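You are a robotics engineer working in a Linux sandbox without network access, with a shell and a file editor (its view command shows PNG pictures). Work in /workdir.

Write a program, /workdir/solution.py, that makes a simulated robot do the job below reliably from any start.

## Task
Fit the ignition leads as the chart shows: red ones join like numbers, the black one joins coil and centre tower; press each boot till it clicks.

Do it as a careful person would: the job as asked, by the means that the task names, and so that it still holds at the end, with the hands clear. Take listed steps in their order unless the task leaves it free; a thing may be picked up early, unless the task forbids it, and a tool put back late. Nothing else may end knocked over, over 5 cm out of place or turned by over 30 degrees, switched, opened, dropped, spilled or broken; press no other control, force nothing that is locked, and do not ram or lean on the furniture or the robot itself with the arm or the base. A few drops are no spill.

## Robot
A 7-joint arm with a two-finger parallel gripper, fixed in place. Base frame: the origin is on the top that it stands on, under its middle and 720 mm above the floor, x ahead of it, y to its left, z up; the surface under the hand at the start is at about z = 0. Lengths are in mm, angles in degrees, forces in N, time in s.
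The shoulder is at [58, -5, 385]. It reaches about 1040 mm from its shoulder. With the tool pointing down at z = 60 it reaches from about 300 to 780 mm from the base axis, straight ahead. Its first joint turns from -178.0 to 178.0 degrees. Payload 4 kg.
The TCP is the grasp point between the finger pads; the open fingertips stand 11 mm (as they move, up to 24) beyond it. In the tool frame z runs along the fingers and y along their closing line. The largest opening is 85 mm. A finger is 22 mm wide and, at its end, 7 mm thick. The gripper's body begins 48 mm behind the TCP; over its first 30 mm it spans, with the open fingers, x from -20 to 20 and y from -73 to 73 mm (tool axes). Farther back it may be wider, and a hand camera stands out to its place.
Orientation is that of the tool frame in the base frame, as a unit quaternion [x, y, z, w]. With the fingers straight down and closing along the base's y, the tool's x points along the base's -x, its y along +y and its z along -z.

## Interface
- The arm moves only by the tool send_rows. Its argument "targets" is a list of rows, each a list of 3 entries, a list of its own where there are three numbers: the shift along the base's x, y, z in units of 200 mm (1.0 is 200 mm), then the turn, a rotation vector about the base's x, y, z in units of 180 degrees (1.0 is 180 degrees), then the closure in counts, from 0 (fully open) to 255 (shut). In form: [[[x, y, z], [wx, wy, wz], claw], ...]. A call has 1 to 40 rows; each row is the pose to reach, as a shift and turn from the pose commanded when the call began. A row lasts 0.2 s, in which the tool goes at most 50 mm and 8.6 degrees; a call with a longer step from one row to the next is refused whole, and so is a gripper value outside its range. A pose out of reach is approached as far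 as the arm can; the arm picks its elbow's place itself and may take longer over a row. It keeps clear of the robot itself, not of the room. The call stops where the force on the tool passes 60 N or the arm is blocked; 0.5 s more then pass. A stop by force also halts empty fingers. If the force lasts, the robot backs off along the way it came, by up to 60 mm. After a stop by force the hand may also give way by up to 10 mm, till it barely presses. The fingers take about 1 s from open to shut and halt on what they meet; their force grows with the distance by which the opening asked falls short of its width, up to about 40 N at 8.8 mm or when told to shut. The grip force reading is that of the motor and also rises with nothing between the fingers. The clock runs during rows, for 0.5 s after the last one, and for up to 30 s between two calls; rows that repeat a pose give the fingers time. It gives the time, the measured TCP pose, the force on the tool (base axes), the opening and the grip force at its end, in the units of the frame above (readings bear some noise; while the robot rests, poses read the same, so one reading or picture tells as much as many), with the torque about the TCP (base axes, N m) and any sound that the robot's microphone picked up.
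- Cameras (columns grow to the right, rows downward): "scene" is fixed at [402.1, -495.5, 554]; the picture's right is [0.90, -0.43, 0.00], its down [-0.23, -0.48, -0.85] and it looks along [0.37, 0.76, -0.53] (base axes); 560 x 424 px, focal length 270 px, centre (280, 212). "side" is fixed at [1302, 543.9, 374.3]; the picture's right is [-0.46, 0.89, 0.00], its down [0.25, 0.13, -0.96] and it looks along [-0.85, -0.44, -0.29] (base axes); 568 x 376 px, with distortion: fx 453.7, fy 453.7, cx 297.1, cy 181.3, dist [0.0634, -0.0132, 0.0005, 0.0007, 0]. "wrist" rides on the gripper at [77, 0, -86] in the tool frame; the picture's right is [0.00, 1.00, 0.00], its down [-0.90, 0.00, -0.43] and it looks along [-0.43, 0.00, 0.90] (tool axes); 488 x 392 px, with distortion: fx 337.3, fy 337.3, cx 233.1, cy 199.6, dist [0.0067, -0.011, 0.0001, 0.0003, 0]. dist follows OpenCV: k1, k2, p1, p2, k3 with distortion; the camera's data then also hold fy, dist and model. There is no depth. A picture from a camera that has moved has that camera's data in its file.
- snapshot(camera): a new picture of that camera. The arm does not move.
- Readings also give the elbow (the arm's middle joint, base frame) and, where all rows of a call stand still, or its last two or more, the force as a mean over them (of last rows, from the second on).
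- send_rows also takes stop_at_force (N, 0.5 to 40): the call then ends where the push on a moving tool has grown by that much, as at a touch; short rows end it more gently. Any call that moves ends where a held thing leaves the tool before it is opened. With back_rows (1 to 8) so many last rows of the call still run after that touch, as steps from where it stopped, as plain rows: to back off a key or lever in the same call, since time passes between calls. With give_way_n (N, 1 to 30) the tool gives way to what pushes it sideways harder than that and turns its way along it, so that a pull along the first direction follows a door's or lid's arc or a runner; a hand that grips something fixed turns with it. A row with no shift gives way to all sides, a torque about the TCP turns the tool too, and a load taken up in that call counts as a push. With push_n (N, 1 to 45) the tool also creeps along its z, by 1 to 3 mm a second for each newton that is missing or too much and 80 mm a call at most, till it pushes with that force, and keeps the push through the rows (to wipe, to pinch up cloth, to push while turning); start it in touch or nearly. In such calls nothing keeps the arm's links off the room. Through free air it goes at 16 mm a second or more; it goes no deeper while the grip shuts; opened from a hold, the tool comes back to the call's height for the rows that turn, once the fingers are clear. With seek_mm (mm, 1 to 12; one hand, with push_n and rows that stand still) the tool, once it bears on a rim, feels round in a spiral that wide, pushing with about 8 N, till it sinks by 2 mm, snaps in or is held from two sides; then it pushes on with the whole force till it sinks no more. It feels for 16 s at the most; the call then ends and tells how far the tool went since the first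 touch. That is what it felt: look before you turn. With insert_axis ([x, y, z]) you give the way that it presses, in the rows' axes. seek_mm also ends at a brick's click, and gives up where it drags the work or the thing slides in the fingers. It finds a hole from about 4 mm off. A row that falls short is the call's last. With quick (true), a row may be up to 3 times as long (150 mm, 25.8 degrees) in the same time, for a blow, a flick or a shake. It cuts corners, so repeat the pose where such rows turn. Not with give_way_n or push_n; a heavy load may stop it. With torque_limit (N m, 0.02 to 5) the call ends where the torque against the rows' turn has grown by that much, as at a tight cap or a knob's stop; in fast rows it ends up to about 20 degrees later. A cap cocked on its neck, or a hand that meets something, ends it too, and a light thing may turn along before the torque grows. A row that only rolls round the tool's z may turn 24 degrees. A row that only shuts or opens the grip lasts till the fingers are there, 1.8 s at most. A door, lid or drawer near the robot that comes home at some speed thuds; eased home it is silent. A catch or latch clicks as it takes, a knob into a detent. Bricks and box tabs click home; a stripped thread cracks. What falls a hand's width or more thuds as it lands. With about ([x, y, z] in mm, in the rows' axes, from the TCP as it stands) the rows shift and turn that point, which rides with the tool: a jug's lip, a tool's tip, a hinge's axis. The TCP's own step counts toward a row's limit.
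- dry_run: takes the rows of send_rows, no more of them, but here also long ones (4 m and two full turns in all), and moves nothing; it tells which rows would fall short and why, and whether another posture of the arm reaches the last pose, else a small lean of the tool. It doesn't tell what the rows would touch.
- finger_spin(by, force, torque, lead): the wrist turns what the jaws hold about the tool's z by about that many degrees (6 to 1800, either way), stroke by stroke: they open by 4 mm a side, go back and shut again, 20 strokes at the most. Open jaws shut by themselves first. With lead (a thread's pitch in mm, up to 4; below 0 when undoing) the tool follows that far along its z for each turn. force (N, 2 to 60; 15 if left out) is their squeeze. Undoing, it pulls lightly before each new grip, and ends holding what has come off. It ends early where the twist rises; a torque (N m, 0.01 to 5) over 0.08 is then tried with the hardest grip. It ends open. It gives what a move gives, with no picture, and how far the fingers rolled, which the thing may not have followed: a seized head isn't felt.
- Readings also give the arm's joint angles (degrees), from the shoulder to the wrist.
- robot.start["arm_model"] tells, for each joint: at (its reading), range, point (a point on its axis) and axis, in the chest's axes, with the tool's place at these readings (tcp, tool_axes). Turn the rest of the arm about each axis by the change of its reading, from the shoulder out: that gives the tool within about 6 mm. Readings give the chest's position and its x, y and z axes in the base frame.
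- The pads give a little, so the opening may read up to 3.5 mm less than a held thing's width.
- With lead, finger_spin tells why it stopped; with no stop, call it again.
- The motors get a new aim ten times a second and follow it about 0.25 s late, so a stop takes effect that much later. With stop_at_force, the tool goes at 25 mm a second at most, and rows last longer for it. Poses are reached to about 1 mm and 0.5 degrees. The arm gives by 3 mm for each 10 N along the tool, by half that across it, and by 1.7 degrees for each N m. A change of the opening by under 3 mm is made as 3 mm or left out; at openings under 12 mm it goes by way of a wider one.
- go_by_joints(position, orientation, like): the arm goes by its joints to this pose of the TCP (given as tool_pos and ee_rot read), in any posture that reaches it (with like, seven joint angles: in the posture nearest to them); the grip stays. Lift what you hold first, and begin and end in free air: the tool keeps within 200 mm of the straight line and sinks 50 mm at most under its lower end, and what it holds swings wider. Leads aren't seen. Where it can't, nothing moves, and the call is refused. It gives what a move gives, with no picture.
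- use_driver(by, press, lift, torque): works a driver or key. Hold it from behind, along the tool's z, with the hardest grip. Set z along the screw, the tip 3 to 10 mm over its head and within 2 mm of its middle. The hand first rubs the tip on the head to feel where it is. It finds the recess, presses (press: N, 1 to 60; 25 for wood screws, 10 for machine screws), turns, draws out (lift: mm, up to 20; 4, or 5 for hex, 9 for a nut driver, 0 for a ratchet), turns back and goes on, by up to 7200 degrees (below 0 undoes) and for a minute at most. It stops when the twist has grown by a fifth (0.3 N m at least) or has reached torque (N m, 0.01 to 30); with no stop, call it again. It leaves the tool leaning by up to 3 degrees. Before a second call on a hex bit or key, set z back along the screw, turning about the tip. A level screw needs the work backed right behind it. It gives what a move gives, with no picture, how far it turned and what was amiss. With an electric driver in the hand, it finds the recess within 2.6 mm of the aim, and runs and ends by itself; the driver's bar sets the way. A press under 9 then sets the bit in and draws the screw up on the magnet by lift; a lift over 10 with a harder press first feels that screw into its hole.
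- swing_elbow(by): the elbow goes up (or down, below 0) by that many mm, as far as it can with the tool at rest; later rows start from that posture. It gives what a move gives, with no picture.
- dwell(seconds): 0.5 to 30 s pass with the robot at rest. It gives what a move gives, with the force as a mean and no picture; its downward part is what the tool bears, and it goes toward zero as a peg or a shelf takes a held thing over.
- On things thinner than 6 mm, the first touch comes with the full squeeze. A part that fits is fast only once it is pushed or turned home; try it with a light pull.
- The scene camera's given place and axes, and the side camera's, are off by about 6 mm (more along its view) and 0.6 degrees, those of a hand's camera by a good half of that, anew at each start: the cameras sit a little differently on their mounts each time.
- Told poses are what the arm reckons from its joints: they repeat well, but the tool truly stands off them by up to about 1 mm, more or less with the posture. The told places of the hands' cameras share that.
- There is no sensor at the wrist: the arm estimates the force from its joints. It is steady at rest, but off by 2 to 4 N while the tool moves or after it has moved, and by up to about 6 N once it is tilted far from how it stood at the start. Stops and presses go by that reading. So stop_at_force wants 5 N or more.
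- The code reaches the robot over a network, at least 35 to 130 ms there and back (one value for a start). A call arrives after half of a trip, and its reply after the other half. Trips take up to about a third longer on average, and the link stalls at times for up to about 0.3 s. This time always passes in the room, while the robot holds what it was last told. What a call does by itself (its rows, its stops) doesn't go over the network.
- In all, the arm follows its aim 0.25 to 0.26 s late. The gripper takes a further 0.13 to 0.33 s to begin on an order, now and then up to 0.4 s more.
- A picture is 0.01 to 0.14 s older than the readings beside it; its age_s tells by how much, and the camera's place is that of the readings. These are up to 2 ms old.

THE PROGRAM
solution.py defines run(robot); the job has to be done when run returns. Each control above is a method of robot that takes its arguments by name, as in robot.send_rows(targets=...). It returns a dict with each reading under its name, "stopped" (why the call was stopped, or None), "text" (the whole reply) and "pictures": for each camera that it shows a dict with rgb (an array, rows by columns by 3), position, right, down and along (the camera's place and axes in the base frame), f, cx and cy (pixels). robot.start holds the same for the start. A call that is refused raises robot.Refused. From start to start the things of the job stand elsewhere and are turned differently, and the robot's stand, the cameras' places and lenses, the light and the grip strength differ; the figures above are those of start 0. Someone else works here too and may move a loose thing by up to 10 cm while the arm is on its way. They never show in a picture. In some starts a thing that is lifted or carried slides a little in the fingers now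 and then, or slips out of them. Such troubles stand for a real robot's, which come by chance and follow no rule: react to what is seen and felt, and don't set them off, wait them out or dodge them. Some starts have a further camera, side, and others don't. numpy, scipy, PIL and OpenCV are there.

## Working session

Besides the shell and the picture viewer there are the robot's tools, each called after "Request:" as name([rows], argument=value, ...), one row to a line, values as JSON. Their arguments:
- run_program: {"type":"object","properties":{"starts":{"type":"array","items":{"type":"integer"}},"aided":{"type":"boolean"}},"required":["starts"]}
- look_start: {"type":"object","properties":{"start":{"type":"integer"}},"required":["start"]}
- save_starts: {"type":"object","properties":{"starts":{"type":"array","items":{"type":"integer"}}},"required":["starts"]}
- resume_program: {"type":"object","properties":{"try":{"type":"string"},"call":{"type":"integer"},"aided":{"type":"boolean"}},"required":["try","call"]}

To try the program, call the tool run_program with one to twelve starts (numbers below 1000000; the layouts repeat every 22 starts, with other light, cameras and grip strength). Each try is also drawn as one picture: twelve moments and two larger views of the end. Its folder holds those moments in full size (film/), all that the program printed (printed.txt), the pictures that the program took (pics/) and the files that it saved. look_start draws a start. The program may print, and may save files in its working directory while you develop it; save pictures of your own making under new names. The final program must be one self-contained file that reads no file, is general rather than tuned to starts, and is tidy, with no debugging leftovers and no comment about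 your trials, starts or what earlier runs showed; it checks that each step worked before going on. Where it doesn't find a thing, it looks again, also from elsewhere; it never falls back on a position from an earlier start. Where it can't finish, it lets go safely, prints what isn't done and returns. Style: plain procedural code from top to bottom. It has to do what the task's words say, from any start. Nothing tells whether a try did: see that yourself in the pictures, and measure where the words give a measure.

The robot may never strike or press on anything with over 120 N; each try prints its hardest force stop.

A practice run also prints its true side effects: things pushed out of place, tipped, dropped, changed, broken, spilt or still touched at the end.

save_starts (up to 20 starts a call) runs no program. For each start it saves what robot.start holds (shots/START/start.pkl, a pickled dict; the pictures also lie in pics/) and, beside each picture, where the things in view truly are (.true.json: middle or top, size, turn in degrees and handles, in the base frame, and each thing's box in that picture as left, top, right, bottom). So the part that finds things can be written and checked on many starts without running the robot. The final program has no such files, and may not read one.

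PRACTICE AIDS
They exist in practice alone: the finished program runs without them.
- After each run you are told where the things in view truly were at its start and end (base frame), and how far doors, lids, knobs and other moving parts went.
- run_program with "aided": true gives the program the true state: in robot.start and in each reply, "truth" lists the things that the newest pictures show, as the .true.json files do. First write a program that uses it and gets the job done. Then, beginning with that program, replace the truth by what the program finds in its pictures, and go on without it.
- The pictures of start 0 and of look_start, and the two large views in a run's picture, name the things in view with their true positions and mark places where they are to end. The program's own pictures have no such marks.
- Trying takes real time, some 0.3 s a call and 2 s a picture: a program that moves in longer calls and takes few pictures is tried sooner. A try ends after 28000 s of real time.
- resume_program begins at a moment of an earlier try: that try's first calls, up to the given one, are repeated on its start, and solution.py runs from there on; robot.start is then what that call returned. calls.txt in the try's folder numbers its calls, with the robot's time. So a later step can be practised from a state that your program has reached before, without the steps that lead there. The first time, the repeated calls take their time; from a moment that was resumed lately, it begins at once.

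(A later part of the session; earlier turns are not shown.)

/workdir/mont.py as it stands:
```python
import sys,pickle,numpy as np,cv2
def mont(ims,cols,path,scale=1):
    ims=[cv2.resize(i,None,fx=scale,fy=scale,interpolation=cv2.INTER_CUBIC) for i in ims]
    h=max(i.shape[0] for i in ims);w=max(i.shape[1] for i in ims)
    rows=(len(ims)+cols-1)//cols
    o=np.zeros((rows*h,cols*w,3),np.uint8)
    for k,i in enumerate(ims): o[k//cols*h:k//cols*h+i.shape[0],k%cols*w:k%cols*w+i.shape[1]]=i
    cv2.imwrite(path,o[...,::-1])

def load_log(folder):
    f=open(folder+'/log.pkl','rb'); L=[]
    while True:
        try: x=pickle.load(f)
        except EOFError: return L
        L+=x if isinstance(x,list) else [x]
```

```bash
cd /workdir; cat dev/iss.sh; sh dev/iss.sh 021 190 | head -230
```

```text
#!/bin/sh
for d in runs/$1_start*; do echo "== $d $(tail -1 $d/printed.txt)"; grep -E " ! |take.*False|look_closely.*False|beside|stuck|plan_move|cable grip|draw_aside|is_bare.*True|plan_fit.*None|cost [0-9]{3}|cost [4-9][0-9]\." $d/dev.txt | sed 's/; the commanded pose is now the measured one//; s/out of reach, approached as far as the arm can: //; s/(1 is at the shoulder)//; s/, cpu [0-9.]*//' | sed "s,; the commanded pose.*got,,; s,the force on the tool changed by as much as was asked,FORCE," | grep -v "joint 4 at" | cut -c1-${2:-200}; done
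== runs/021_start140 fitted 10 misses 0 time 702.0
== runs/021_start144 fitted 10 misses 7 time 1212.3
 290.2 plan_fit [pic 41] centre tower mouth [203. -90.   8.] slant 25 roll -12 depth 4.5 open 30 head 70 trail -165 e11 long 0 grasp 28.9 cost 103.4
 304.8 plan_fit [pic 44] centre tower mouth [203. -90.   8.] slant 35 roll -12 depth 4.5 open 30 head 100 trail -165 e11 long 0 grasp 24.2 cost 46.6
 304.8 plan_move [pic 44] cost 12.4 black grip [-66. -58.  34.] z [ 0.3  0.1 -1. ] end [-221. -123.   38.] tail [-103.  -47.   15.]
 327.7   cable grip w 14.0 [pic 45]
 348.0 plan_fit [pic 49] centre tower mouth [203. -89.   8.] slant 35 roll -12 depth 4.5 open 30 head 110 trail -165 e11 long 0 grasp 42.9 cost 133.3
 565.0 plan_fit [pic 75] tower 2 mouth [ 133. -153.    8.] slant 35 roll -24 depth 4.5 open 30 head 100 trail 175 e00 long 0 grasp 107.4 cost 108.3
 649.3 plan_fit [pic 88] tower 1 mouth [132. -20. 107.] slant 25 roll -47 depth 6.5 open 30 head 90 trail 166 e00 long 0 grasp 13.0 cost 59.0
 649.3 plan_move [pic 88] cost 11.3 red grip [-259.    2.  130.] z [ 0.1 -0.  -1. ] end [-252. -201.   27.] tail [-326.   40.   63.]
 663.0   cable grip w 14.9 [pic 89]
 683.8 plan_fit [pic 93] plug 1 mouth [-218.   84.   18.] slant 55 roll -23 depth 6.5 open 23 head 100 trail 0 e00 long 0 grasp 828.0 cost 1045.0
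 696.2 plan_fit [pic 96] plug 1 mouth [-336.   35.   56.] slant 15 roll -10 depth 6.5 open 30 head 100 trail 1 e00 long 0 grasp 2357.9 cost 2927.4
 696.2 plan_move [pic 96] cost 1027.4 red grip [-87.   0.  17.] z [ 0.1 -0.2 -1. ] end [  24. -172.   32.] tail [-15.   8.   2.]
 708.7 plan_fit [pic 100] plug 1 mouth [-217.   82.   22.] slant 45 roll -24 depth 6.5 open 30 head 100 trail -3 e00 long 1 grasp 1127.3 cost 1311.0
 722.8 plan_fit [pic 103] plug 1 mouth [-348.   43.   23.] slant 55 roll -5 depth 4.5 open 26 head 100 trail -1 e00 long 0 grasp 814.2 cost 1167.1
 722.8 plan_move [pic 103] cost 14.6 red grip [-258.    2.  134.] z [-0.2  0.1 -1. ] end [-258. -196.   25.] tail [87.  1. 81.]
 736.2   ! stopped in row 1: the force on the tool passed its limit at 60 N (the readings are from after the stop) [] [0.  1.6 3.8] [  2.5  53.7  21.5  77.1 -23.7  42.    4.7] [-260.    -3.3
 736.2   cable grip w 11.1 [pic 104]
 737.9   ! stopped in row 1: FORCE [] [2.6 0.2 0.3] [  2.8  53.2  21.9  77.  -23.   42.7   4.1] [-258.2   -1.5  143.4]
 767.7 plan_fit [pic 111] tower 1 mouth [123. -13. 109.] slant 15 roll -46 depth 6.5 open 30 head 90 trail 169 e00 long 0 grasp 18.0 cost 60.8
 811.7 press [pic 115] beside 0.1:0,0,1 4.0:0,0,1 8.5:-1,-1,1 11.2:-1,0,4 11.9:-2,1,9 12.9:-2,3,18 14.8:-2,6,22 18.2:-1,8,25 22.8:-1,7,25 31.6:0,5,14
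 818.5 press [pic 116] beside 2.2:0,0,2 2.7:0,0,10
 832.9 press [pic 117] beside 2.3:0,0,1 6.7:0,0,2 10.2:0,0,1 14.3:0,0,2 17.9:-1,0,2 20.9:-1,1,4 23.2:0,3,7 26.6:-1,5,10 30.6:-1,6,12
 839.8 press [pic 118] beside 2.2:0,-1,1 2.7:0,0,9
 853.0 press [pic 119] beside 2.5:0,0,1 6.1:-1,0,2 10.4:-1,1,3 14.5:-1,0,3 17.9:-1,0,3 22.2:-1,0,3 25.9:-1,0,4 29.7:-1,1,3
 868.1 press [pic 120] beside 2.3:0,0,1 6.0:0,0,2 10.4:0,0,2 13.3:0,1,5 16.1:0,2,8 19.3:0,3,10 23.0:0,4,10 25.7:0,6,14 29.5:0,6,14
 883.3 press [pic 121] beside 2.5:0,0,1 6.4:0,-1,2 10.6:0,-1,3 13.7:0,0,5 17.1:-1,2,6 19.6:-1,3,9 23.0:0,4,10 26.5:0,5,12 29.6:-1,7,14
 898.4 press [pic 122] beside 1.9:0,-1,1 5.5:0,0,5 9.1:0,1,7 12.1:1,2,9 14.2:0,3,12 18.9:0,4,11 21.4:-1,7,14 25.8:0,7,15 29.6:0,6,14
 913.5 press [pic 123] beside 2.7:-1,0,2 6.7:-1,-1,1 10.4:-2,-1,2 14.5:-2,0,2 18.2:0,1,2 21.4:0,0,4 23.6:-1,1,7 27.6:0,4,9 30.4:0,5,11
 920.2 press [pic 124] beside 2.3:-1,-1,2 2.6:-1,-1,9
 933.5 press [pic 125] beside 2.1:1,0,0 6.7:1,0,2 10.5:1,0,2 14.2:0,1,3 17.9:0,1,2 21.4:0,2,3 24.4:-1,3,6 28.2:-1,4,7
 974.5 plan_fit [pic 130] None
 985.6 plan_fit [pic 133] plug 1 mouth [-356.   22.   65.] slant 15 roll -23 depth 4.5 open 26 head 110 trail -4 e00 long 0 grasp 108.9 cost 118.5
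 985.6 plan_move [pic 133] cost 6.3 red grip [-213.  -24.  262.] z [ 0.1  0.9 -0.4] end [-170. -137.  271.] tail [-274.    9.   83.]
 997.3   cable grip w 5.9 [pic 134]
 998.9   ! stopped in row 2: FORCE [] [ 5.2  0.4 -7.2] [32.8 65.1 32.4 65.9 34.5 78.   0.9] [-207.5  -21.2  264.4]
1015.2 plan_fit [pic 138] plug 1 mouth [-355.   23.   52.] slant 35 roll 30 depth 6.5 open 30 head 120 trail -4 e00 long 0 grasp 79.9 cost 181.9
1027.2 plan_fit [pic 141] plug 1 mouth [-319.   22.   27.] slant 55 roll -9 depth 4.5 open 30 head 100 trail -4 e00 long 0 grasp 452.7 cost 464.4
1027.2 plan_move [pic 141] cost 7.6 red grip [-156.  -16.   80.] z [ 0.1  0.4 -0.9] end [-137. -100.   87.] tail [-334.   16.   73.]
1038.7   cable grip w 5.7 [pic 142]
1060.9   ! None ['heard: thud'] [ 1.5 -0.   1.6] [ 28.3  52.4  21.2 104.9  25.4  20.9  -0.7] [-136.5 -100.6   85.9]
1074.4 plan_fit [pic 146] plug 1 mouth [-226.   97.   13.] slant 55 roll -0 depth 6.5 open 30 head 100 trail -4 e00 long 0 grasp 1036.6 cost 1410.7
1086.7 plan_fit [pic 149] plug 1 mouth [-346.   48.   18.] slant 35 roll -11 depth 4.5 open 30 head 100 trail -4 e00 long 0 grasp 305.6 cost 341.6
1086.7 plan_move [pic 149] cost 3.2 red grip [-161.  -23.   89.] z [ 0.1  0.8 -0.6] end [-126. -120.   97.] tail [-299.   44.   36.]
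1100.2   cable grip w 5.7 [pic 150]
== runs/021_start145 fitted 10 misses 2 time 778.0
 136.1 press [pic 22] beside 0.1:-1,0,8 1.4:-2,0,15
 142.0 press [pic 23] beside 1.6:-1,0,3 2.9:-2,-1,11
 413.2 take [pic 54] False w 10.4 miss [-0.3 -0.4 -0.7] held [ 9.8  0.  34.3] 44.7
 578.9   ! stopped in row 4: the held thing left the tool [] [1.7 3.7 1. ] [102.1  67.6  50.4 129.4  15.7  27.8  51.3] [ 72.4 -94.1 164.8]
== runs/021_start149 fitted 10 misses 0 time 659.2
== runs/021_start150 fitted 10 misses 1 time 694.4
 304.9   ! stopped in row 4: FORCE [] [-0.9  0.8  2.5] [ -9.8  59.   27.1 100.7 -66.3  19.8  42.8] [-144.7 -101.3   32.1]
 308.8 draw_aside [pic 43] [-0.1  1.   0. ]
 310.0   ! stopped in row 2: FORCE [] [1.1 1.3 0.2] [-13.6  58.1  24.9 101.9 -67.1  18.   47. ] [-145.9  -79.4   32.8]
 310.0 take [pic 43] False w 20.7 miss [ 1.7  0.7 -5.5] held [ 5.8  0.  35.4] 55.1
== runs/021_start152 fitted 10 misses 1 time 687.0
 486.3   ! stopped in row 4: the held thing left the tool [] [3.3 1.8 0. ] [ 6.1 68.6 37.8 60.6  9.8 59.4 71. ] [-240.8  -89.7  160.5]
== runs/021_start153 fitted 10 misses 8 time 1344.8
  66.5 take [pic 13] False w 21.2 miss [ 0.2 -1.   0.5] held [ 9.5  0.  33.1] 44.8
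 173.5   ! stopped in row 5: the held thing left the tool [] [-0.2 -0.1 -2.8] [  -8.2   72.1  -54.1   82.9 -112.6  -23.8   76.7] [ 136.2 -250.1  109.3]
 383.4 plan_fit [pic 56] centre tower mouth [ 229. -118.    8.] slant 25 roll -12 depth 4.5 open 30 head 70 trail -165 e10 long 0 grasp 24.8 cost 40.8
 432.9   ! None ['heard: thud'] [ 0.2 -0.7 -2.8] [  2.9  57.3 -27.1  86.8 -25.1  54.2 -58.4] [-13.7 -76.6 170.4]
 611.2 press [pic 86] beside -6.2:-1,-2,11
 615.7 press [pic 87] beside -5.9:-3,-2,13
 719.7   ! stopped in row 5: FORCE [] [ 0.  -0.4  5.3] [ 57.5  57.8  13.9  71.4 -10.2  51.7 -19.4] [ 71.9 -10.  106.6]
 719.7 take [pic 103] False w 33.2 miss [  7.9   1.2 -10. ] held [21.2  0.  25.9] 14.7
 722.2   ! stopped in row 6: the held thing left the tool [] [ 1.3  1.1 -1.1] [ 58.2  50.   14.6  68.3  -8.4  62.7 -20.7] [ 69.3  -4.9 202.4]
 747.4 plan_fit [pic 110] None
 747.4 plan_move [pic 110] cost 9.8 red grip [-63.  18. 171.] z [-0.3  0.7 -0.6] end [-106. -148.  185.] tail [36.  7. 82.]
 759.1   cable grip w 5.6 [pic 111]
 766.2   ! stopped in row 3: FORCE [] [ 0.8 -0.6 -8.2] [ -3.9  43.1 -43.6 101.6 -22.   56.7  35.8] [-104.5   14.2  290.3]
 781.3 plan_fit [pic 115] tower 1 mouth [21. 80.  4.] slant 55 roll -21 depth 4.5 open 30 head 60 trail 175 e00 long 0 grasp 1085.9 cost 1748.8
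 794.1 plan_fit [pic 118] tower 1 mouth [21. 77.  6.] slant 45 roll -13 depth 4.5 open 30 head 80 trail 175 e00 long 0 grasp 740.3 cost 1437.7
 794.1 plan_move [pic 118] cost 13.8 red grip [-86.  12. 149.] z [-0.  -0.4 -0.9] end [-153. -171.  162.] tail [-1. 61. 48.]
 807.5   cable grip w 5.6 [pic 119]
 814.0   ! stopped in row 3: FORCE [] [ 3.8  1.  -7.7] [ 64.6  23.3 -12.4 121.9  59.3  43.1 -57.8] [-112.3    2.7  254.8]
 818.6   ! stopped in row 4: the force on the tool passed its limit at 84 N (the readings are from after the stop) [] [ 6.2  0.9 -9.6] [ 68.7  24.2 -12.4 121.9  60.6  50.  -62.7] [-121.5   -
 820.8   ! None ['heard: pop, pop'] [ 0.   1.5 -6.7] [ 49.5  11.1 -10.8 110.8  30.7  50.8 -49.9] [-109.1  -60.6  350.4]
 823.5   ! None ['heard: thud, thud'] [ 1.4  1.1 -1.7] [ 29.   21.5   4.1  76.9  -1.9  80.3 -69.5] [ -80.6 -198.9  420.8]
 831.5 is_bare [pic 123] plug 3 True
 831.5 is_bare [pic 123] plug 4 True
 885.9 is_bare [pic 131] plug 3 True
 939.0 plan_fit [pic 139] None
 966.7 look_closely [pic 145] False score 0.55 moved [0. 0. 0.] open 30 err [-48.7 -53.9 196. ] tilt 29 true 1
 981.7 plan_fit [pic 149] None
 992.3 plan_fit [pic 152] None
 992.3 plan_move [pic 152] cost 11.8 red grip [-106.   15.  178.] z [-0.5  0.4 -0.8] end [-169. -157.  190.] tail [-6. 66. 39.]
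1005.1   cable grip w 5.6 [pic 153]
1008.8   ! stopped in row 5: FORCE [] [ 1.  -0.3 -6.8] [ 19.1  42.8 -30.6  92.5  -3.8  66.1   6.7] [-122.6   12.   233.8]
1013.0   ! stopped in row 6: the arm was blocked ['heard: pop'] [ -2.5  -1.1 -18.1] [ 19.1  49.1 -28.4  79.6  -3.5  83.    6.7] [-115.5  -20.3  248.6]
1014.8   ! stopped in row 7: the arm was blocked [] [ -3.3  -0.7 -14.4] [ 23.9  46.3 -19.4  78.2  -2.8  87.7 -15.5] [-126.2  -53.4  258.2]
1017.5   ! None ['heard: pop, thud, thud, thud'] [-1.4 -1.2 -2.4] [ 26.7  21.7   1.2  76.3  -1.2  80.5 -69.7] [ -79.  -200.6  422.8]
1025.4 is_bare [pic 157] plug 4 True
1025.4 is_bare [pic 157] tower 3 True
1080.0 is_bare [pic 165] tower 3 True
1080.0 plan_fit [pic 165] None
1093.4 plan_fit [pic 168] tower 3 mouth [14. 87. 59.] slant 15 roll -6 depth 4.5 open 30 head 40 trail -172 e00 long 0 grasp 5918.9 cost 7433.9
1093.4 plan_move [pic 168] cost 11.6 red grip [ 13.  57. 247.] z [-0.1 -0.1 -1. ] end [ -37. -139.  258.] tail [16. 82. 55.]
1108.7   cable grip w 6.0 [pic 169]
1148.1 is_bare [pic 173] tower 3 True
1207.0   ! None ['heard: pop'] [  1.5  12.4 -15.5] [-31.3  63.7 -77.2 135.2 -68.5 -21.3 -40.1] [-105.1  -54.1  224.4]
1208.8   ! stopped in row 1: the force on the tool passed its limit at 171 N (the readings are from after the stop) ['heard: pop, thud, thud'] [ 3.4  1.3 -1.2] [-35.1  38.4 -66.7 131.2 -90. 
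1212.6   ! None ['heard: thud, thud'] [ 2.3  0.  -1.4] [ 26.   25.3  -5.9  76.4   4.1  82.9 -77.9] [ -85.9 -178.9  394. ]
1221.3 is_bare [pic 184] plug 3 True
1237.8   ! stopped in row 3: FORCE [] [ 0.7 -4.   9.7] [ 20.2  57.7   3.8 123.2 -41.7  34.3 -49.4] [-291.7  -60.1   35.1]
1239.2   ! stopped in row 1: the held thing left the tool [] [ 1.5 -1.7  3.8] [ 20.3  57.5   4.3 123.  -41.2  35.1 -49.7] [-292.2  -61.8   37.2]
== runs/021_start155 fitted 10 misses 3 time 770.4
 175.0   ! stopped in row 6: the held thing left the tool ['heard: thud'] [-0.5 -1.  -0.7] [ -4.1  65.7  36.9  67.1 -38.9  34.3  -1.4] [-304.5 -255.7  109.8]
 409.1 take [pic 58] False w 14.0 miss [ 0.   0.3 -0.4] held [ 8.2 -0.  34.8] 45.0
 453.5   ! stopped in row 7: the held thing left the tool [] [ 2.4 -4.4 -1.3] [ 47.7  60.2  31.  122.7  19.1  53.4  27.9] [170.9 -74.4 174.4]
== runs/021_start158 fitted 10 misses 2 time 754.4
 310.3   ! stopped in row 5: the held thing left the tool ['heard: thud'] [-2.2 -1.1 -1.4] [ 14.   53.   39.6 115.9 -46.5   8.1   7.8] [-79.9 -98.3 100.5]
 353.4   ! stopped in row 4: the held thing left the tool [] [-1.5 -1.3 -1.2] [ 10.7  53.6  36.3 115.5 -46.7   5.5   9.5] [-86.4 -92.   89.3]
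 372.9 plan_fit [pic 54] centre tower mouth [-117.  -75.    8.] slant 25 roll 12 depth 4.5 open 30 head 130 trail -165 e01 long 0 grasp 61.5 cost 68.5
== runs/021_start161 fitted 10 misses 0 time 658.9
== runs/021_start166 fitted 10 misses 8 time 1083.3
 100.0 plan_fit [pic 18] tower 4 mouth [ 111. -181.    8.] slant 35 roll -24 depth 4.5 open 30 head 50 trail -171 e00 long 0 grasp 154.0 cost 178.3
 114.3 plan_fit [pic 21] tower 4 mouth [ 111. -182.    8.] slant 25 roll -0 depth 6.5 open 30 head 50 trail -171 e00 long 0 grasp 13.4 cost 66.5
 114.3 plan_move [pic 21] cost 12.7 red grip [ 40.  29. 139.] z [-0.2 -0.3 -0.9] end [ 43.   2. 146.] tail [ 104. -136.    9.]
 130.5   cable grip w 5.6 [pic 22]
 316.3 press [pic 45] beside -1.5:0,0,10
 320.9 press [pic 46] beside -1.5:0,0,10
 352.5 plan_fit [pic 51] centre tower mouth [203. -90.   8.] slant 25 roll -12 depth 4.5 open 30 head 70 trail -165 e11 long 0 grasp 29.2 cost 105.8
 366.0 plan_fit [pic 54] centre tower mouth [313.  19.  69.] slant 25 roll -36 depth 4.5 open 30 head 110 trail -145 e10 long 0 grasp 1770.0 cost 2111.3
 366.0 plan_move [pic 54] cost 2297.6 black grip [370.  31.  57.] z [0.7 0.7 0.2] end [ -94. -188.   63.] tail [ 320. -110.   30.]
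 393.3 plan_fit [pic 58] centre tower mouth [203. -90.   8.] slant 25 roll -12 depth 4.5 open 30 head 70 trail -165 e11 long 0 grasp 39.6 cost 140.4
 407.9 plan_fit [pic 61] centre tower mouth [318.  21.  95.] slant 45 roll 46 depth 6.5 open 30 head 90 trail -145 e01 long 0 grasp 54.1 cost 131.0
 407.9 plan_move [pic 61] cost 1160.0 black grip [314.  -3. 114.] z [-0.1 -0.5 -0.9] end [-181. -201.  103.] tail [ 319. -109.   36.]
 438.0 plan_fit [pic 65] centre tower mouth [203. -90.   8.] slant 25 roll -12 depth 4.5 open 30 head 70 trail -165 e11 long 0 grasp 39.1 cost 141.6
 452.9 plan_fit [pic 68] centre tower mouth [ 323. -122.   94.] slant 45 roll 49 depth 4.5 open 30 head 120 trail -145 e01 long 0 grasp 692.0 cost 1030.2
 452.9 plan_move [pic 68] cost 3866.1 black grip [323. -58.  48.] z [ 0.2 -0.  -1. ] end [-127. -187.   24.] tail [ 301. -155.  130.]
 478.8 plan_fit [pic 72] centre tower mouth [203. -90.   8.] slant 25 roll -12 depth 4.5 open 30 head 70 trail -165 e11 long 0 grasp 39.7 cost 140.4
 492.9 plan_fit [pic 75] centre tower mouth [ 325. -120.   90.] slant 35 roll 42 depth 4.5 open 30 head 100 trail -145 e01 long 0 grasp 980.2 cost 1365.9
 492.9 plan_move [pic 75] cost 3258.8 black grip [ 306. -155.   74.] z [ 0.1 -0.1 -1. ] end [-205. -182.   55.] tail [ 300. -179.  109.]
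 521.1 plan_fit [pic 79] centre tower mouth [204. -90.   8.] slant 25 roll -12 depth 4.5 open 23 head 70 trail -165 e11 long 0 grasp 37.8 cost 137.9
 535.4 plan_fit [pic 82] centre tower mouth [204. -90.   8.] slant 35 roll -12 depth 4.5 open 23 head 70 trail -165 e11 long 0 grasp 40.2 cost 59.0
 818.0   ! stopped in row 4: the held thing left the tool [] [0.1 0.5 0.2] [  1.1  62.   -3.5  79.8 -62.6  16.8  90.3] [-343.1 -236.5   83.3]
 848.5 plan_fit [pic 123] plug 1 mouth [-358. -248.    8.] slant 25 roll 12 depth 4.5 open 30 head 100 trail 2 e00 long 0 grasp 25.1 cost 44.0
 848.5 plan_move [pic 123] cost 1.4 red grip [-105.  -89.   56.] z [ 0.3  0.2 -0.9] end [-105. -199.   29.] tail [58. 16. 90.]
 859.6   cable grip w 5.6 [pic 124]
 868.7   ! stopped in row 8: FORCE [] [-2.9 -5.4  0.9] [ 17.6  60.3  18.3  75.2 -16.9  69.1   7.7] [-100.1 -181.    91.5]
 995.4   ! stopped in row 9: the held thing left the tool [] [ 1.6 -0.6 -0.2] [ 28.1  46.9   2.3 114.7  40.3  52.9  91.9] [ 38.2 -87.1 141.9]
== runs/021_start175 fitted 10 misses 6 time 987.4
  65.4 take [pic 13] False w 21.3 miss [-0.4  0.1  0.3] held [ 9.8 -0.  33.3] 45.0
 232.3 take [pic 36] False w 19.9 miss [ 0.   0.2 -0.4] held [ 9.4 -0.  34. ] 45.0
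 277.1 take [pic 43] False w 20.3 miss [ 0.  -0.  -0.5] held [16.9  0.  29.1] 24.9
 413.6 take [pic 63] False w 6.1 miss [-0.4 -0.1  0.3] held [13.2  0.  31.3] 35.0
 430.3 plan_fit [pic 67] tower 3 mouth [ 164. -156.    8.] slant 45 roll -12 depth 4.5 open 30 head 50 trail -172 e00 long 0 grasp 25.9 cost 45.7
 468.8   ! stopped in row 4: FORCE [] [-2.5  1.8  4.3] [  8.   71.8 -28.7  98.7   8.5 -24.5  19.1] [ 132.9 -160.8   35.1]
 468.8 take [pic 73] False w 30.4 miss [ 5.7  0.5 -5.3] held [13.2  0.  31.3] 35.0
 485.5 plan_fit [pic 77] tower 3 mouth [ 164. -156.    8.] slant 45 roll -12 depth 4.5 open 30 head 50 trail -172 e00 long 0 grasp 48.4 cost 65.8
 501.9 plan_fit [pic 80] tower 3 mouth [ 164. -156.    8.] slant 45 roll -12 depth 4.5 open 30 head 60 trail -172 e00 long 0 grasp 48.7 cost 59.3
 501.9 plan_move [pic 80] cost 1.9 red grip [  -2. -133.   77.] z [-0.2  0.5 -0.8] end [ -22. -164.   89.] tail [ 117. -153.   11.]
 516.3   cable grip w 5.5 [pic 81]
```

```bash
cd /workdir; for r in runs/019* runs/021*; do echo -n "$r: "; grep " take " $r/dev.txt | awk '{printf "%s%s ", $8, ($7=="True"?"":"x")}' | sed 's/w//g'; grep " take " $r/dev.txt | sed 's/.*\] \(True\|False\) w \([0-9.]*\).*/\2/' | tr '\n' ' '; echo; done | sed 's/: .*x /: /'
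```

```text
runs/019_start24:           16.4 16.4 17.5 18.5 17.5 17.5 16.8 16.8 16.4 17.1 
runs/019_start26:           16.3 17.8 16.6 17.8 17.8 18.1 16.3 18.1 16.6 17.0 
runs/019_start29:           16.8 17.6 16.4 18.0 16.4 17.6 16.8 18.0 16.4 17.6 
runs/019_start34:        17.6 17.2 16.8 0.0 18.1 30.0 14.8 18.1 18.1 16.4 17.2 16.8 17.6 
runs/019_start37:           16.9 17.3 16.6 18.0 16.9 17.6 16.9 16.9 18.0 17.6 
runs/019_start40:           16.7 16.7 17.7 16.7 16.7 18.1 16.7 18.1 16.7 18.1 
runs/019_start42:           16.3 17.6 17.6 17.6 16.8 18.0 16.8 18.0 16.3 18.0 
runs/019_start43:         20.9 20.9 16.9 16.6 20.9 20.2 20.5 17.6 13.0 17.3 16.9 18.0 16.6 16.6 18.0 18.0 16.9 
runs/019_start56:           16.8 16.5 16.5 17.5 17.2 17.5 16.5 18.0 16.5 17.5 
runs/019_start62:       16.4 16.8 16.4 18.1 20.9 17.6 16.4 16.4 16.8 16.4 18.1 
runs/019_start64:            16.8 17.6 16.4 18.0 16.8 18.0 16.4 16.8 16.8 16.8 18.0 
runs/019_start67:      16.8 18.0 16.4 16.8 16.8 16.4 6.8 17.6 16.8 18.0 16.8 16.8 
runs/021_start140:           16.3 17.9 16.3 16.8 17.7 17.9 17.7 17.7 16.8 17.7 
runs/021_start144:           16.7 18.1 16.5 17.3 17.6 16.7 16.7 16.5 17.6 16.7 
runs/021_start145:       16.5 18.0 16.8 18.0 16.5 10.4 16.8 16.8 18.0 16.8 16.8 18.0 
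runs/021_start149:           16.7 17.6 16.7 18.0 16.7 16.7 16.7 17.6 16.7 16.7 
runs/021_start150:       16.8 16.8 17.7 16.8 20.7 17.7 17.7 16.3 17.9 16.3 17.7 
runs/021_start152:            16.3 18.1 16.6 16.6 16.6 16.6 16.6 16.3 18.1 16.6 18.1 
runs/021_start153:       21.2 16.3 16.8 18.0 18.9 17.2 16.8 16.8 16.8 16.8 18.0 33.2 16.8 17.7 17.2 17.7 17.7 17.7 
runs/021_start155:       16.7 16.7 16.4 16.4 17.6 16.7 14.0 17.6 16.4 16.7 17.3 16.7 18.0 
runs/021_start158:             16.5 17.1 16.5 17.6 17.6 17.1 16.8 17.6 16.5 16.8 16.8 16.5 
runs/021_start161:           16.3 17.6 16.3 18.0 17.6 16.8 16.3 17.6 16.8 16.8 
runs/021_start166:             16.3 17.7 16.8 16.8 17.7 17.2 16.3 18.0 16.8 16.8 18.0 17.7 
runs/021_start175:        21.3 16.3 17.3 19.9 20.3 16.7 6.1 30.4 18.1 16.7 16.7 16.3 17.7 16.7 17.7 
```

```bash
cd /workdir; ls runs/021_start144 runs/021_start144/film; cat dev/show.py; cat dev/lib.py; grep -v " press \| above " runs/021_start144/dev.txt | cut -c1-220 | sed -n 1,140p
```

```text
runs/021_start144:
calls.txt
dev.txt
film
film.png
log.pkl
pics
printed.txt
solution.py
states.pkl

runs/021_start144/film:
00_0s.png
01_36s.png
02_89s.png
03_132s.png
04_192s.png
05_268s.png
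06_421s.png
07_585s.png
08_721s.png
09_842s.png
10_1039s.png
11_1212s.png
import sys; sys.path[:0]=['dev','.']
from mont import *
L=load_log(sys.argv[1])
ids=eval(sys.argv[2]) if len(sys.argv)>2 else range(len(L))
ims=[]
for k in ids:
    im=L[k]['rgb'].copy(); cv2.putText(im,str(k),(4,18),0,.6,(255,255,255),2); ims.append(im)
mont(ims,int(sys.argv[3]) if len(sys.argv)>3 else 4,'m.png',float(sys.argv[4]) if len(sys.argv)>4 else .85)
import sys,glob,pickle,time
sys.path[:0]=['/workdir','/workdir/dev']
from mont import mont, load_log
for f in sorted(glob.glob('/workdir/src/[a-y]_*.py')): exec(compile(open(f).read(),f,'exec'))
np.set_printoptions(suppress=True,precision=1,linewidth=200)
def load(run):
    L=load_log(f'/workdir/runs/{run}'); J,S=pickle.load(open(f'/workdir/runs/{run}/states.pkl','rb'))
    return SimpleNamespace(**J),L,S
def view_of(job,p,reg=True):
    job.at,job.at_r,job.opening=p['P'],p['R'],p['opening']
    v=remounted(as_view(p),job.mount_error)
    return find_colours(job,registered(job,v) if reg else v)
def views_of(job,L,s):
    job.fitted=set(s['fitted']); V=[view_of(job,L[k]) for k in s.get('ids',range(s['pic']-s['n'],s['pic']))]; job.failures=s.get('failures',[])
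    job.joints,job.p,job.r=s['joints'],s['p'],s['r']
    return V
def overlay(job,V,leads,scale=1):
    ims=[]
    for v in V:
        im=v.rgb.copy()
        for n,l in enumerate(leads):
            col=[(0,255,0),(0,255,255),(255,0,255),(255,255,255),(0,0,255),(0,128,255)][n%6]
            c,r,_=project(v,l.cable)
            for a,b in zip(c,r): cv2.circle(im,(int(round(a)),int(round(b))),1,col,-1)
            for e in l.ends:
                c,r,_=project(v,np.array([e.mouth,e.mouth-45*e.axis])); cv2.line(im,(int(c[0]),int(r[0])),(int(c[1]),int(r[1])),col,1); cv2.circle(im,(int(c[0]),int(r[0])),3,col,1)
        ims.append(im)
    return ims
def from_pics(run):
    import json
    L=[]
    for f in sorted(glob.glob(f'/workdir/runs/{run}/pics/*_wrist.png')):
        p=json.load(open(f[:-4]+'.json')); p['rgb']=cv2.imread(f)[...,::-1].copy(); L.append(p)
    job=SimpleNamespace(fitted=set(),opening=85,failures=[])
    v=as_view(L[0]); ref=pickle.load(open('/workdir/runs/014_start0/states.pkl','rb'))[0]
    for p in L:
        v=as_view(p); p['R']=v.axes@ref['camera_r'].T; p['P']=v.eye-p['R']@ref['camera_p']; p['opening']=85
    L=L[1:]
    import re
    x=[float(a) for a in re.findall(r'-?\d+\.\d*',open(f'/workdir/runs/{run}/dev.txt').readline().split('True')[1])]
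    place_board(job,x[0],x[1],x[3]); raw=[as_view(p) for p in L[:7]]; calibrate(job,raw); read_light(job,[remounted(v,job.mount_error) for v in raw])
    return job,L
def show(job,o): return "%s mouth %s slant %d roll %.0f depth %.1f open %d head %d trail %d e%d long %d grasp %.1f cost %.1f" % (o.name, to_board(job, o.grasp.boot.mouth).round(), o.grasp.slant, np.degrees(np.arcsin(o.grasp.r[2,1])), o.grasp.depth, o.grasp.opening, o.heading, o.trail, o.early, o.grasp.long_way, o.grasp.cost, o.cost)
def breakdown(job,sc,o):
    g=o.grasp; cables=cables_apart_from(sc,line_of(o.lead)); cb=cables_beside(sc,g.boot)
    lift=way_up(g.p,g.r); carry=way_to_seat(job,*lift[0],o.seat,o.seat_r,o.trail if o.hangs_free else None,o.early,o.low)
    legs=[(w,cb,30,m) for w,m in zip(way_in(g.p,g.r,g.inward),(8,8,0,0))]+[(w,cables,17,2) for w in lift+carry]+[((o.seat,o.seat_r),cables,24,1)]+[(w,cables,24,0) for w in way_out(o.seat,o.seat_r)]
    j=job.joints; last=(job.p,job.r)
    for k,(w,c,op,m) in enumerate(legs):
        ps,rs=trail_of(last,[(w[0][None],w[1][None])],14,g.long_way if k==0 else 0); last=w
        j,room,links=follow(job.arm,j,ps,rs)
        print('     leg %d %s hand %.1f rigid %.1f arm %.0f low %.0f room %.0f %s'%(k,to_board(job,w[0]).round(),hand_cost(job,c,ps,rs,op,m).max(),hand_cost(job,NO_CABLES,ps,rs,op,m).max(),c.query(links)[0].min(),room_round(job,links[:,:,1:]).min(),room[0],j[0].round()))
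  23.8 calibrate [pic 6, cpu 0.6] True [ 429.8 -106.6    0. ] 179.84 [-0.1 -0.1 -6.6 -7.3 -0.8  1.3]
  35.9 read_scene [pic 10, cpu 4.6] scene 0 high 471
        red 3  0.94 [-331. -180.    8.] z0.00 |  0.91 [ 222. -190.    8.] z0.00
        red 7  0.94 [-244. -263.    8.] z0.00 |  0.92 [ 307. -216.    8.] z0.00
        red 17  0.95 [-371. -213.    8.] z0.00 |  0.81 [152. -65.  14.] z-0.02
        red 23  0.95 [-495.  -76.    8.] z0.00 |  0.82 [  54. -136.    8.] z0.00
        black 49  0.91 [203. -90.   8.] z0.00 |  0.67 [-156.  -40.   17.] z0.03
  35.9 plan_fit [pic 10, cpu 1.0] plug 4 mouth [-495.  -76.    8.] slant 45 roll 0 depth 6.5 open 30 head 80 trail -37 e00 long 0 grasp 16.0 cost 24.3
  54.4 look_closely [pic 13, cpu 0.5] True score 0.88 moved [-0.5  1.  -0. ] open 30 err [-1.1 -1.9  0.5] tilt 90 true 90
  59.3 take [pic 13, cpu 0.0] True w 16.7 miss [ 0.1  0.7 -0. ] held [ 8.7 -0.  34.1] 45.1
 101.3 read_scene [pic 18, cpu 5.0] scene 1 high 577
        red -296 plug 4 0.80 [-124.    0.   75.] z-1.00 |  0.73 [ 123. -181.   10.] z0.03
        red 16  0.95 [-331. -180.    8.] z0.00 |  0.82 [ 222. -190.    8.] z0.00
        red 18  0.94 [-371. -215.    8.] z0.00 |  0.82 [152. -63.  14.] z-0.03
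        red 31  0.94 [-244. -263.    8.] z0.00 |  0.80 [ 302. -215.   13.] z-0.17
        black 54  0.89 [202. -91.   8.] z0.00 |  0.68 [-156.  -40.   15.] z0.00
 101.3 plan_fit [pic 18, cpu 0.2] tower 4 mouth [ 123. -181.   10.] slant 45 roll -12 depth 6.5 open 30 head 50 trail -171 e00 long 0 grasp 12.4 cost 34.5
 115.9 look_closely [pic 20, cpu 0.3] True score 0.83 moved [-0.6 -0.6 -1.8] open 30 err [ 0.6  0.6 -0.5] tilt 90 true 92
 120.7 take [pic 20, cpu 0.0] True w 18.1 miss [ 0.9  1.1 -1.2] held [ 7.4 -0.  35. ] 45.5
 163.9 read_scene [pic 25, cpu 4.2] scene 2 high 1378
        red 10  0.95 [-244. -263.    8.] z0.00 |  0.90 [ 307. -215.    8.] z0.00
        red 30  0.93 [ 222. -175.    8.] z0.00 |  0.75 [-330. -161.    8.] z0.00
        red 298  0.63 [ 275. -218.    4.] z-0.91 |  0.51 [-312. -162.   12.] z0.11
        black 66  0.84 [203. -90.   8.] z0.00 |  0.64 [-156.  -41.   16.] z0.02
 163.9 plan_fit [pic 25, cpu 0.6] plug 3 mouth [-244. -263.    8.] slant 35 roll 0 depth 6.5 open 30 head 90 trail -23 e00 long 0 grasp 17.0 cost 26.9
 181.8 look_closely [pic 28, cpu 0.4] True score 0.88 moved [-0.7  0.  -0. ] open 30 err [-0.5 -1.8  0.5] tilt 90 true 90
 186.7 take [pic 28, cpu 0.0] True w 16.5 miss [-0.3 -0.5  0.6] held [13.2  0.  30.9] 34.8
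 229.0 read_scene [pic 33, cpu 4.3] scene 3 high 1393
        red -332 plug 3 0.80 [-196.   -0.   75.] z-1.00 |  0.81 [ 142. -192.    8.] z-0.58
        red 28  0.92 [ 222. -176.    8.] z0.00 |  0.77 [-330. -161.    8.] z0.00
        red 163  0.80 [-296. -194.   15.] z-0.03 |  0.57 [162. -20. 103.] z-0.58
        black 54  0.88 [203. -90.   8.] z0.00 |  0.66 [-156.  -40.   15.] z0.01
 229.0 plan_fit [pic 33, cpu 0.3] tower 3 mouth [ 142. -192.    8.] slant 45 roll -19 depth 6.5 open 30 head 50 trail -172 e00 long 0 grasp 0.2 cost 11.6
 244.8 look_closely [pic 36, cpu 0.4] True score 0.86 moved [-1.1  0.2 -0.7] open 30 err [-0.1  0.6 -0.3] tilt 54 true 54
 249.7 take [pic 36, cpu 0.0] True w 17.3 miss [-0.1 -0.  -0.5] held [ 9.5  0.  34.3] 44.7
 290.2 read_scene [pic 41, cpu 3.9] scene 4 high 1353
        red 26  0.95 [ 222. -175.    8.] z0.00 |  0.76 [-330. -161.   12.] z0.10
        red 192  0.79 [-296. -194.   14.] z-0.09 |  0.55 [146. -17. 105.] z-0.88
        black 61  0.88 [203. -90.   8.] z0.00 |  0.60 [-156.  -40.   16.] z0.01
 290.2 plan_fit [pic 41, cpu 2.4] centre tower mouth [203. -90.   8.] slant 25 roll -12 depth 4.5 open 30 head 70 trail -165 e11 long 0 grasp 28.9 cost 103.4
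 304.8 read_scene [pic 44, cpu 7.9] scene 5 high 16008
        red 29  0.94 [ 222. -175.    8.] z0.00 |  0.76 [-330. -161.   12.] z0.10
        red 100  0.79 [-296. -194.   14.] z-0.09 |  0.74 [163. -21. 106.] z0.07
        black 291  0.89 [203. -90.   8.] z0.00
 304.8 plan_fit [pic 44, cpu 2.8] centre tower mouth [203. -90.   8.] slant 35 roll -12 depth 4.5 open 30 head 100 trail -165 e11 long 0 grasp 24.2 cost 46.6
 304.8 plan_move [pic 44, cpu 3.6] cost 12.4 black grip [-66. -58.  34.] z [ 0.3  0.1 -1. ] end [-221. -123.   38.] tail [-103.  -47.   15.]
 327.7   cable grip w 14.0 [pic 45]
 335.0 move_lead [pic 45, cpu 0.0] 
 348.0 read_scene [pic 49, cpu 3.6] scene 6 high 1276
        red 30  0.94 [ 222. -175.    8.] z0.00 |  0.74 [-330. -161.   12.] z0.11
        red 209  0.79 [-296. -194.   16.] z-0.03 |  0.56 [145. -19. 104.] z-0.88
        black 53  0.89 [203. -89.   8.] z0.00 |  0.70 [-157.  -44.   16.] z0.04
 348.0 plan_fit [pic 49, cpu 3.0] centre tower mouth [203. -89.   8.] slant 35 roll -12 depth 4.5 open 30 head 110 trail -165 e11 long 0 grasp 42.9 cost 133.3
 362.9 read_scene [pic 52, cpu 8.2] scene 7 high 14328
        red 32  0.95 [ 222. -175.    8.] z0.00 |  0.74 [-330. -161.   12.] z0.11
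        red 99  0.79 [-296. -194.   16.] z-0.03 |  0.74 [164. -12.  95.] z-0.19
        black 59  0.86 [202. -89.   8.] z0.00 |  0.70 [-157.  -45.   17.] z0.07
 362.9 plan_fit [pic 52, cpu 4.1] centre tower mouth [202. -89.   8.] slant 35 roll -12 depth 4.5 open 30 head 70 trail -165 e11 long 0 grasp 12.9 cost 26.6
 384.6 look_closely [pic 54, cpu 0.3] True score 0.96 moved [-1.  1.  0.] open 23 err [-0.5  0.   0.5] tilt 90 true 91
 392.7 take [pic 54, cpu 0.0] True w 17.6 miss [-0.3  0.2  0.1] held [11.  -0.  32.9] 35.3
 441.1 read_scene [pic 59, cpu 3.6] scene 8 high 1843
        red 25  0.96 [ 222. -175.    8.] z0.00 |  0.76 [-330. -161.   12.] z0.10
        red 249  0.80 [-296. -194.   14.] z-0.10 |  0.61 [157. -22. 109.] z-0.63
        black -330 centre tower 0.80 [  0.   0. 102.] z-1.00 |  0.67 [-226.  -12.  101.] z-0.76
 441.1 plan_fit [pic 59, cpu 0.5] coil mouth [-226.  -12.  101.] slant 45 roll 8 depth 6.5 open 30 head 60 trail 180 e00 long 0 grasp 3.1 cost 27.1
 457.6 look_closely [pic 62, cpu 0.5] True score 0.82 moved [ 1.2 -1.4 -4.3] open 30 err [-0.3 -1.1 -0.8] tilt 38 true 38
 462.8 take [pic 62, cpu 0.0] True w 16.7 miss [0.3 0.1 0.3] held [ 9.  -0.  33.7] 45.0
 500.8 is_bare [pic 67, cpu 0.0] coil None
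 500.8 read_scene [pic 67, cpu 2.8] scene 9 high 1559
        red 26  0.95 [ 222. -175.    8.] z0.00 |  0.75 [-330. -161.    8.] z0.00
        red 226  0.79 [-296. -194.   14.] z-0.09 |  0.56 [144. -19. 105.] z-0.89
 500.8 plan_fit [pic 67, cpu 0.5] plug 2 mouth [-330. -161.    8.] slant 35 roll 0 depth 6.5 open 30 head 90 trail -19 e00 long 0 grasp 18.1 cost 18.7
 517.3 look_closely [pic 70, cpu 0.4] True score 0.74 moved [-0.6  0.2 -0. ] open 30 err [-0.5 -1.9 -0.5] tilt 90 true 95
 522.2 take [pic 70, cpu 0.0] True w 16.7 miss [ 0.2 -0.6 -0.2] held [12.5  0.  31.8] 34.9
 565.0 is_bare [pic 75, cpu 0.0] coil None
 565.0 read_scene [pic 75, cpu 2.2] scene 10 high 1702
        red -350 plug 2 0.80 [-268.   -0.   75.] z-1.00 |  0.95 [ 133. -153.    8.] z0.00
        red 224  0.87 [-277. -130.    2.] z-0.98 |  0.53 [ 97.  -9. 107.] z0.92
 565.0 plan_fit [pic 75, cpu 0.2] tower 2 mouth [ 133. -153.    8.] slant 35 roll -24 depth 4.5 open 30 head 100 trail 175 e00 long 0 grasp 107.4 cost 108.3
 577.3 read_scene [pic 78, cpu 4.6] scene 11 high 6166
        red -348 plug 2 0.80 [-268.   -0.   75.] z-1.00 |  0.95 [ 133. -153.    8.] z0.00
        red 114  0.86 [-277. -130.    2.] z-0.98 |  0.70 [133. -18. 108.] z0.25
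 577.3 plan_fit [pic 78, cpu 0.4] tower 2 mouth [ 133. -153.    8.] slant 35 roll -0 depth 6.5 open 30 head 100 trail 175 e00 long 0 grasp 3.6 cost 5.2
 591.7 look_closely [pic 80, cpu 0.3] True score 0.97 moved [-1.   0.8  0. ] open 30 err [-0.7  0.5  0.5] tilt 90 true 90
 597.0 take [pic 80, cpu 0.0] True w 16.5 miss [-0.4 -0.   0.4] held [13.   0.  31.3] 35.2
 637.4 is_bare [pic 85, cpu 0.0] coil None
 637.4 read_scene [pic 85, cpu 1.4] scene 12 high 2432
 649.3 read_scene [pic 88, cpu 2.9] scene 13 high 2825
        red 161  0.66 [132. -20. 107.] z0.17 |  0.51 [-342.   54.   16.] z-0.91
 649.3 plan_fit [pic 88, cpu 0.4] tower 1 mouth [132. -20. 107.] slant 25 roll -47 depth 6.5 open 30 head 90 trail 166 e00 long 0 grasp 13.0 cost 59.0
 649.3 plan_move [pic 88, cpu 1.2] cost 11.3 red grip [-259.    2.  130.] z [ 0.1 -0.  -1. ] end [-252. -201.   27.] tail [-326.   40.   63.]
 663.0   cable grip w 14.9 [pic 89]
 671.0 move_lead [pic 89, cpu 0.0] 
 683.8 is_bare [pic 93, cpu 0.0] coil None
 683.8 read_scene [pic 93, cpu 1.2] scene 14 high 2655
        red 318  0.62 [-218.   84.   18.] z-0.91
 683.8 plan_fit [pic 93, cpu 0.7] plug 1 mouth [-218.   84.   18.] slant 55 roll -23 depth 6.5 open 23 head 100 trail 0 e00 long 0 grasp 828.0 cost 1045.0
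 696.2 read_scene [pic 96, cpu 1.6] scene 15 high 2719
        red 320  0.60 [-336.   35.   56.] z0.91
 696.2 plan_fit [pic 96, cpu 0.3] plug 1 mouth [-336.   35.   56.] slant 15 roll -10 depth 6.5 open 30 head 100 trail 1 e00 long 0 grasp 2357.9 cost 2927.4
 696.2 plan_move [pic 96, cpu 1.3] cost 1027.4 red grip [-87.   0.  17.] z [ 0.1 -0.2 -1. ] end [  24. -172.   32.] tail [-15.   8.   2.]
 708.7 is_bare [pic 100, cpu 0.0] coil None
 708.7 read_scene [pic 100, cpu 1.2] scene 16 high 2650
        red 317  0.63 [-217.   82.   22.] z-0.91
 708.7 plan_fit [pic 100, cpu 1.2] plug 1 mouth [-217.   82.   22.] slant 45 roll -24 depth 6.5 open 30 head 100 trail -3 e00 long 1 grasp 1127.3 cost 1311.0
 722.8 read_scene [pic 103, cpu 1.5] scene 17 high 2463
        red 304  0.61 [-348.   43.   23.] z-0.92 |  0.57 [ 97.  -8. 115.] z0.98
 722.8 plan_fit [pic 103, cpu 0.8] plug 1 mouth [-348.   43.   23.] slant 55 roll -5 depth 4.5 open 26 head 100 trail -1 e00 long 0 grasp 814.2 cost 1167.1
 722.8 plan_move [pic 103, cpu 1.1] cost 14.6 red grip [-258.    2.  134.] z [-0.2  0.1 -1. ] end [-258. -196.   25.] tail [87.  1. 81.]
 736.2   ! stopped in row 1: the force on the tool passed its limit at 60 N (the readings are from after the stop); the commanded pose is now the measured one [] [0.  1.6 3.8] [  2.5  53.7  21.5  77.1 -23.7  42.    4.7] 
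 736.2   cable grip w 11.1 [pic 104]
 737.9   ! stopped in row 1: the force on the tool changed by as much as was asked; the commanded pose now lies on the row's line, as far along as the tool got [] [2.6 0.2 0.3] [  2.8  53.2  21.9  77.  -23.   42.7   4.1]
 741.4 move_lead [pic 104, cpu 0.0] 
 754.9 is_bare [pic 108, cpu 0.0] coil None
 754.9 read_scene [pic 108, cpu 1.3] scene 18 high 2475
 767.7 read_scene [pic 111, cpu 3.0] scene 19 high 3556
        red 317  0.63 [123. -13. 109.] z0.28
 767.7 plan_fit [pic 111, cpu 0.4] tower 1 mouth [123. -13. 109.] slant 15 roll -46 depth 6.5 open 30 head 90 trail 169 e00 long 0 grasp 18.0 cost 60.8
 782.7 look_closely [pic 114, cpu 0.4] True score 0.80 moved [-1.8 -2.5 -6.6] open 30 err [-1.3  0.3 -2. ] tilt 80 true 101
 787.4 take [pic 114, cpu 0.0] True w 17.6 miss [-0.8 -0.1 -0.5] held [22.2 -0.  24.8] 15.0
 974.5 is_bare [pic 130, cpu 0.0] coil None
 974.5 read_scene [pic 130, cpu 1.1] scene 20 high 2176
        red -100 tower 1 0.80 [-23. -23.  94.] z-1.00
 974.5 plan_fit [pic 130, cpu 0.0] None
 985.6 read_scene [pic 133, cpu 1.8] scene 21 high 2289
        red -163 tower 1 0.80 [-23. -23.  94.] z-1.00 |  0.81 [-356.   22.   65.] z0.30
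 985.6 plan_fit [pic 133, cpu 0.3] plug 1 mouth [-356.   22.   65.] slant 15 roll -23 depth 4.5 open 26 head 110 trail -4 e00 long 0 grasp 108.9 cost 118.5
 985.6 plan_move [pic 133, cpu 0.9] cost 6.3 red grip [-213.  -24.  262.] z [ 0.1  0.9 -0.4] end [-170. -137.  271.] tail [-274.    9.   83.]
 997.3   cable grip w 5.9 [pic 134]
 998.9   ! stopped in row 2: the force on the tool changed by as much as was asked; the commanded pose now lies on the row's line, as far along as the tool got [] [ 5.2  0.4 -7.2] [32.8 65.1 32.4 65.9 34.5 78.   0.9] [-2
1002.8 move_lead [pic 134, cpu 0.0] 
1015.2 is_bare [pic 138, cpu 0.0] coil None
1015.2 read_scene [pic 138, cpu 1.5] scene 22 high 2196
        red -227 tower 1 0.80 [-23. -23.  94.] z-1.00 |  0.58 [-355.   23.   52.] z-0.85
1015.2 plan_fit [pic 138, cpu 0.3] plug 1 mouth [-355.   23.   52.] slant 35 roll 30 depth 6.5 open 30 head 120 trail -4 e00 long 0 grasp 79.9 cost 181.9
1027.2 read_scene [pic 141, cpu 1.6] scene 23 high 1852
        red -135 tower 1 0.80 [-23. -23.  94.] z-1.00 |  0.68 [-319.   22.   27.] z-0.93
1027.2 plan_fit [pic 141, cpu 0.3] plug 1 mouth [-319.   22.   27.] slant 55 roll -9 depth 4.5 open 30 head 100 trail -4 e00 long 0 grasp 452.7 cost 464.4
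1027.2 plan_move [pic 141, cpu 0.8] cost 7.6 red grip [-156.  -16.   80.] z [ 0.1  0.4 -0.9] end [-137. -100.   87.] tail [-334.   16.   73.]
1038.7   cable grip w 5.7 [pic 142]
```

View /workdir/runs/021_start144/film.png

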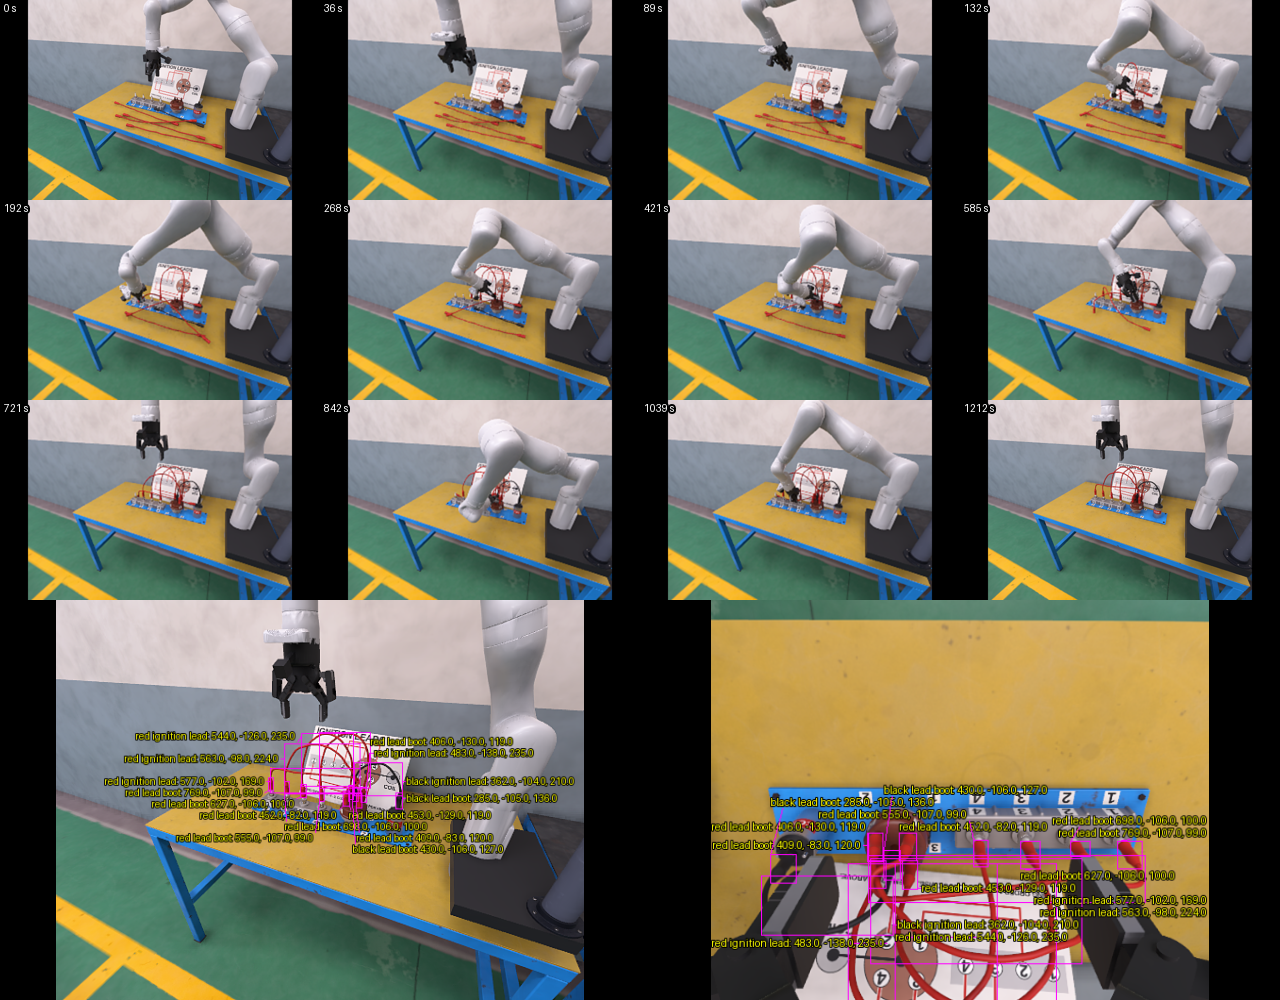

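```bash
cd /workdir; python dev/show.py runs/021_start144 "[8,10,16,18,23,25,31,33,83,85,73,75]" 4 0.85
```

```text
(no output)
```

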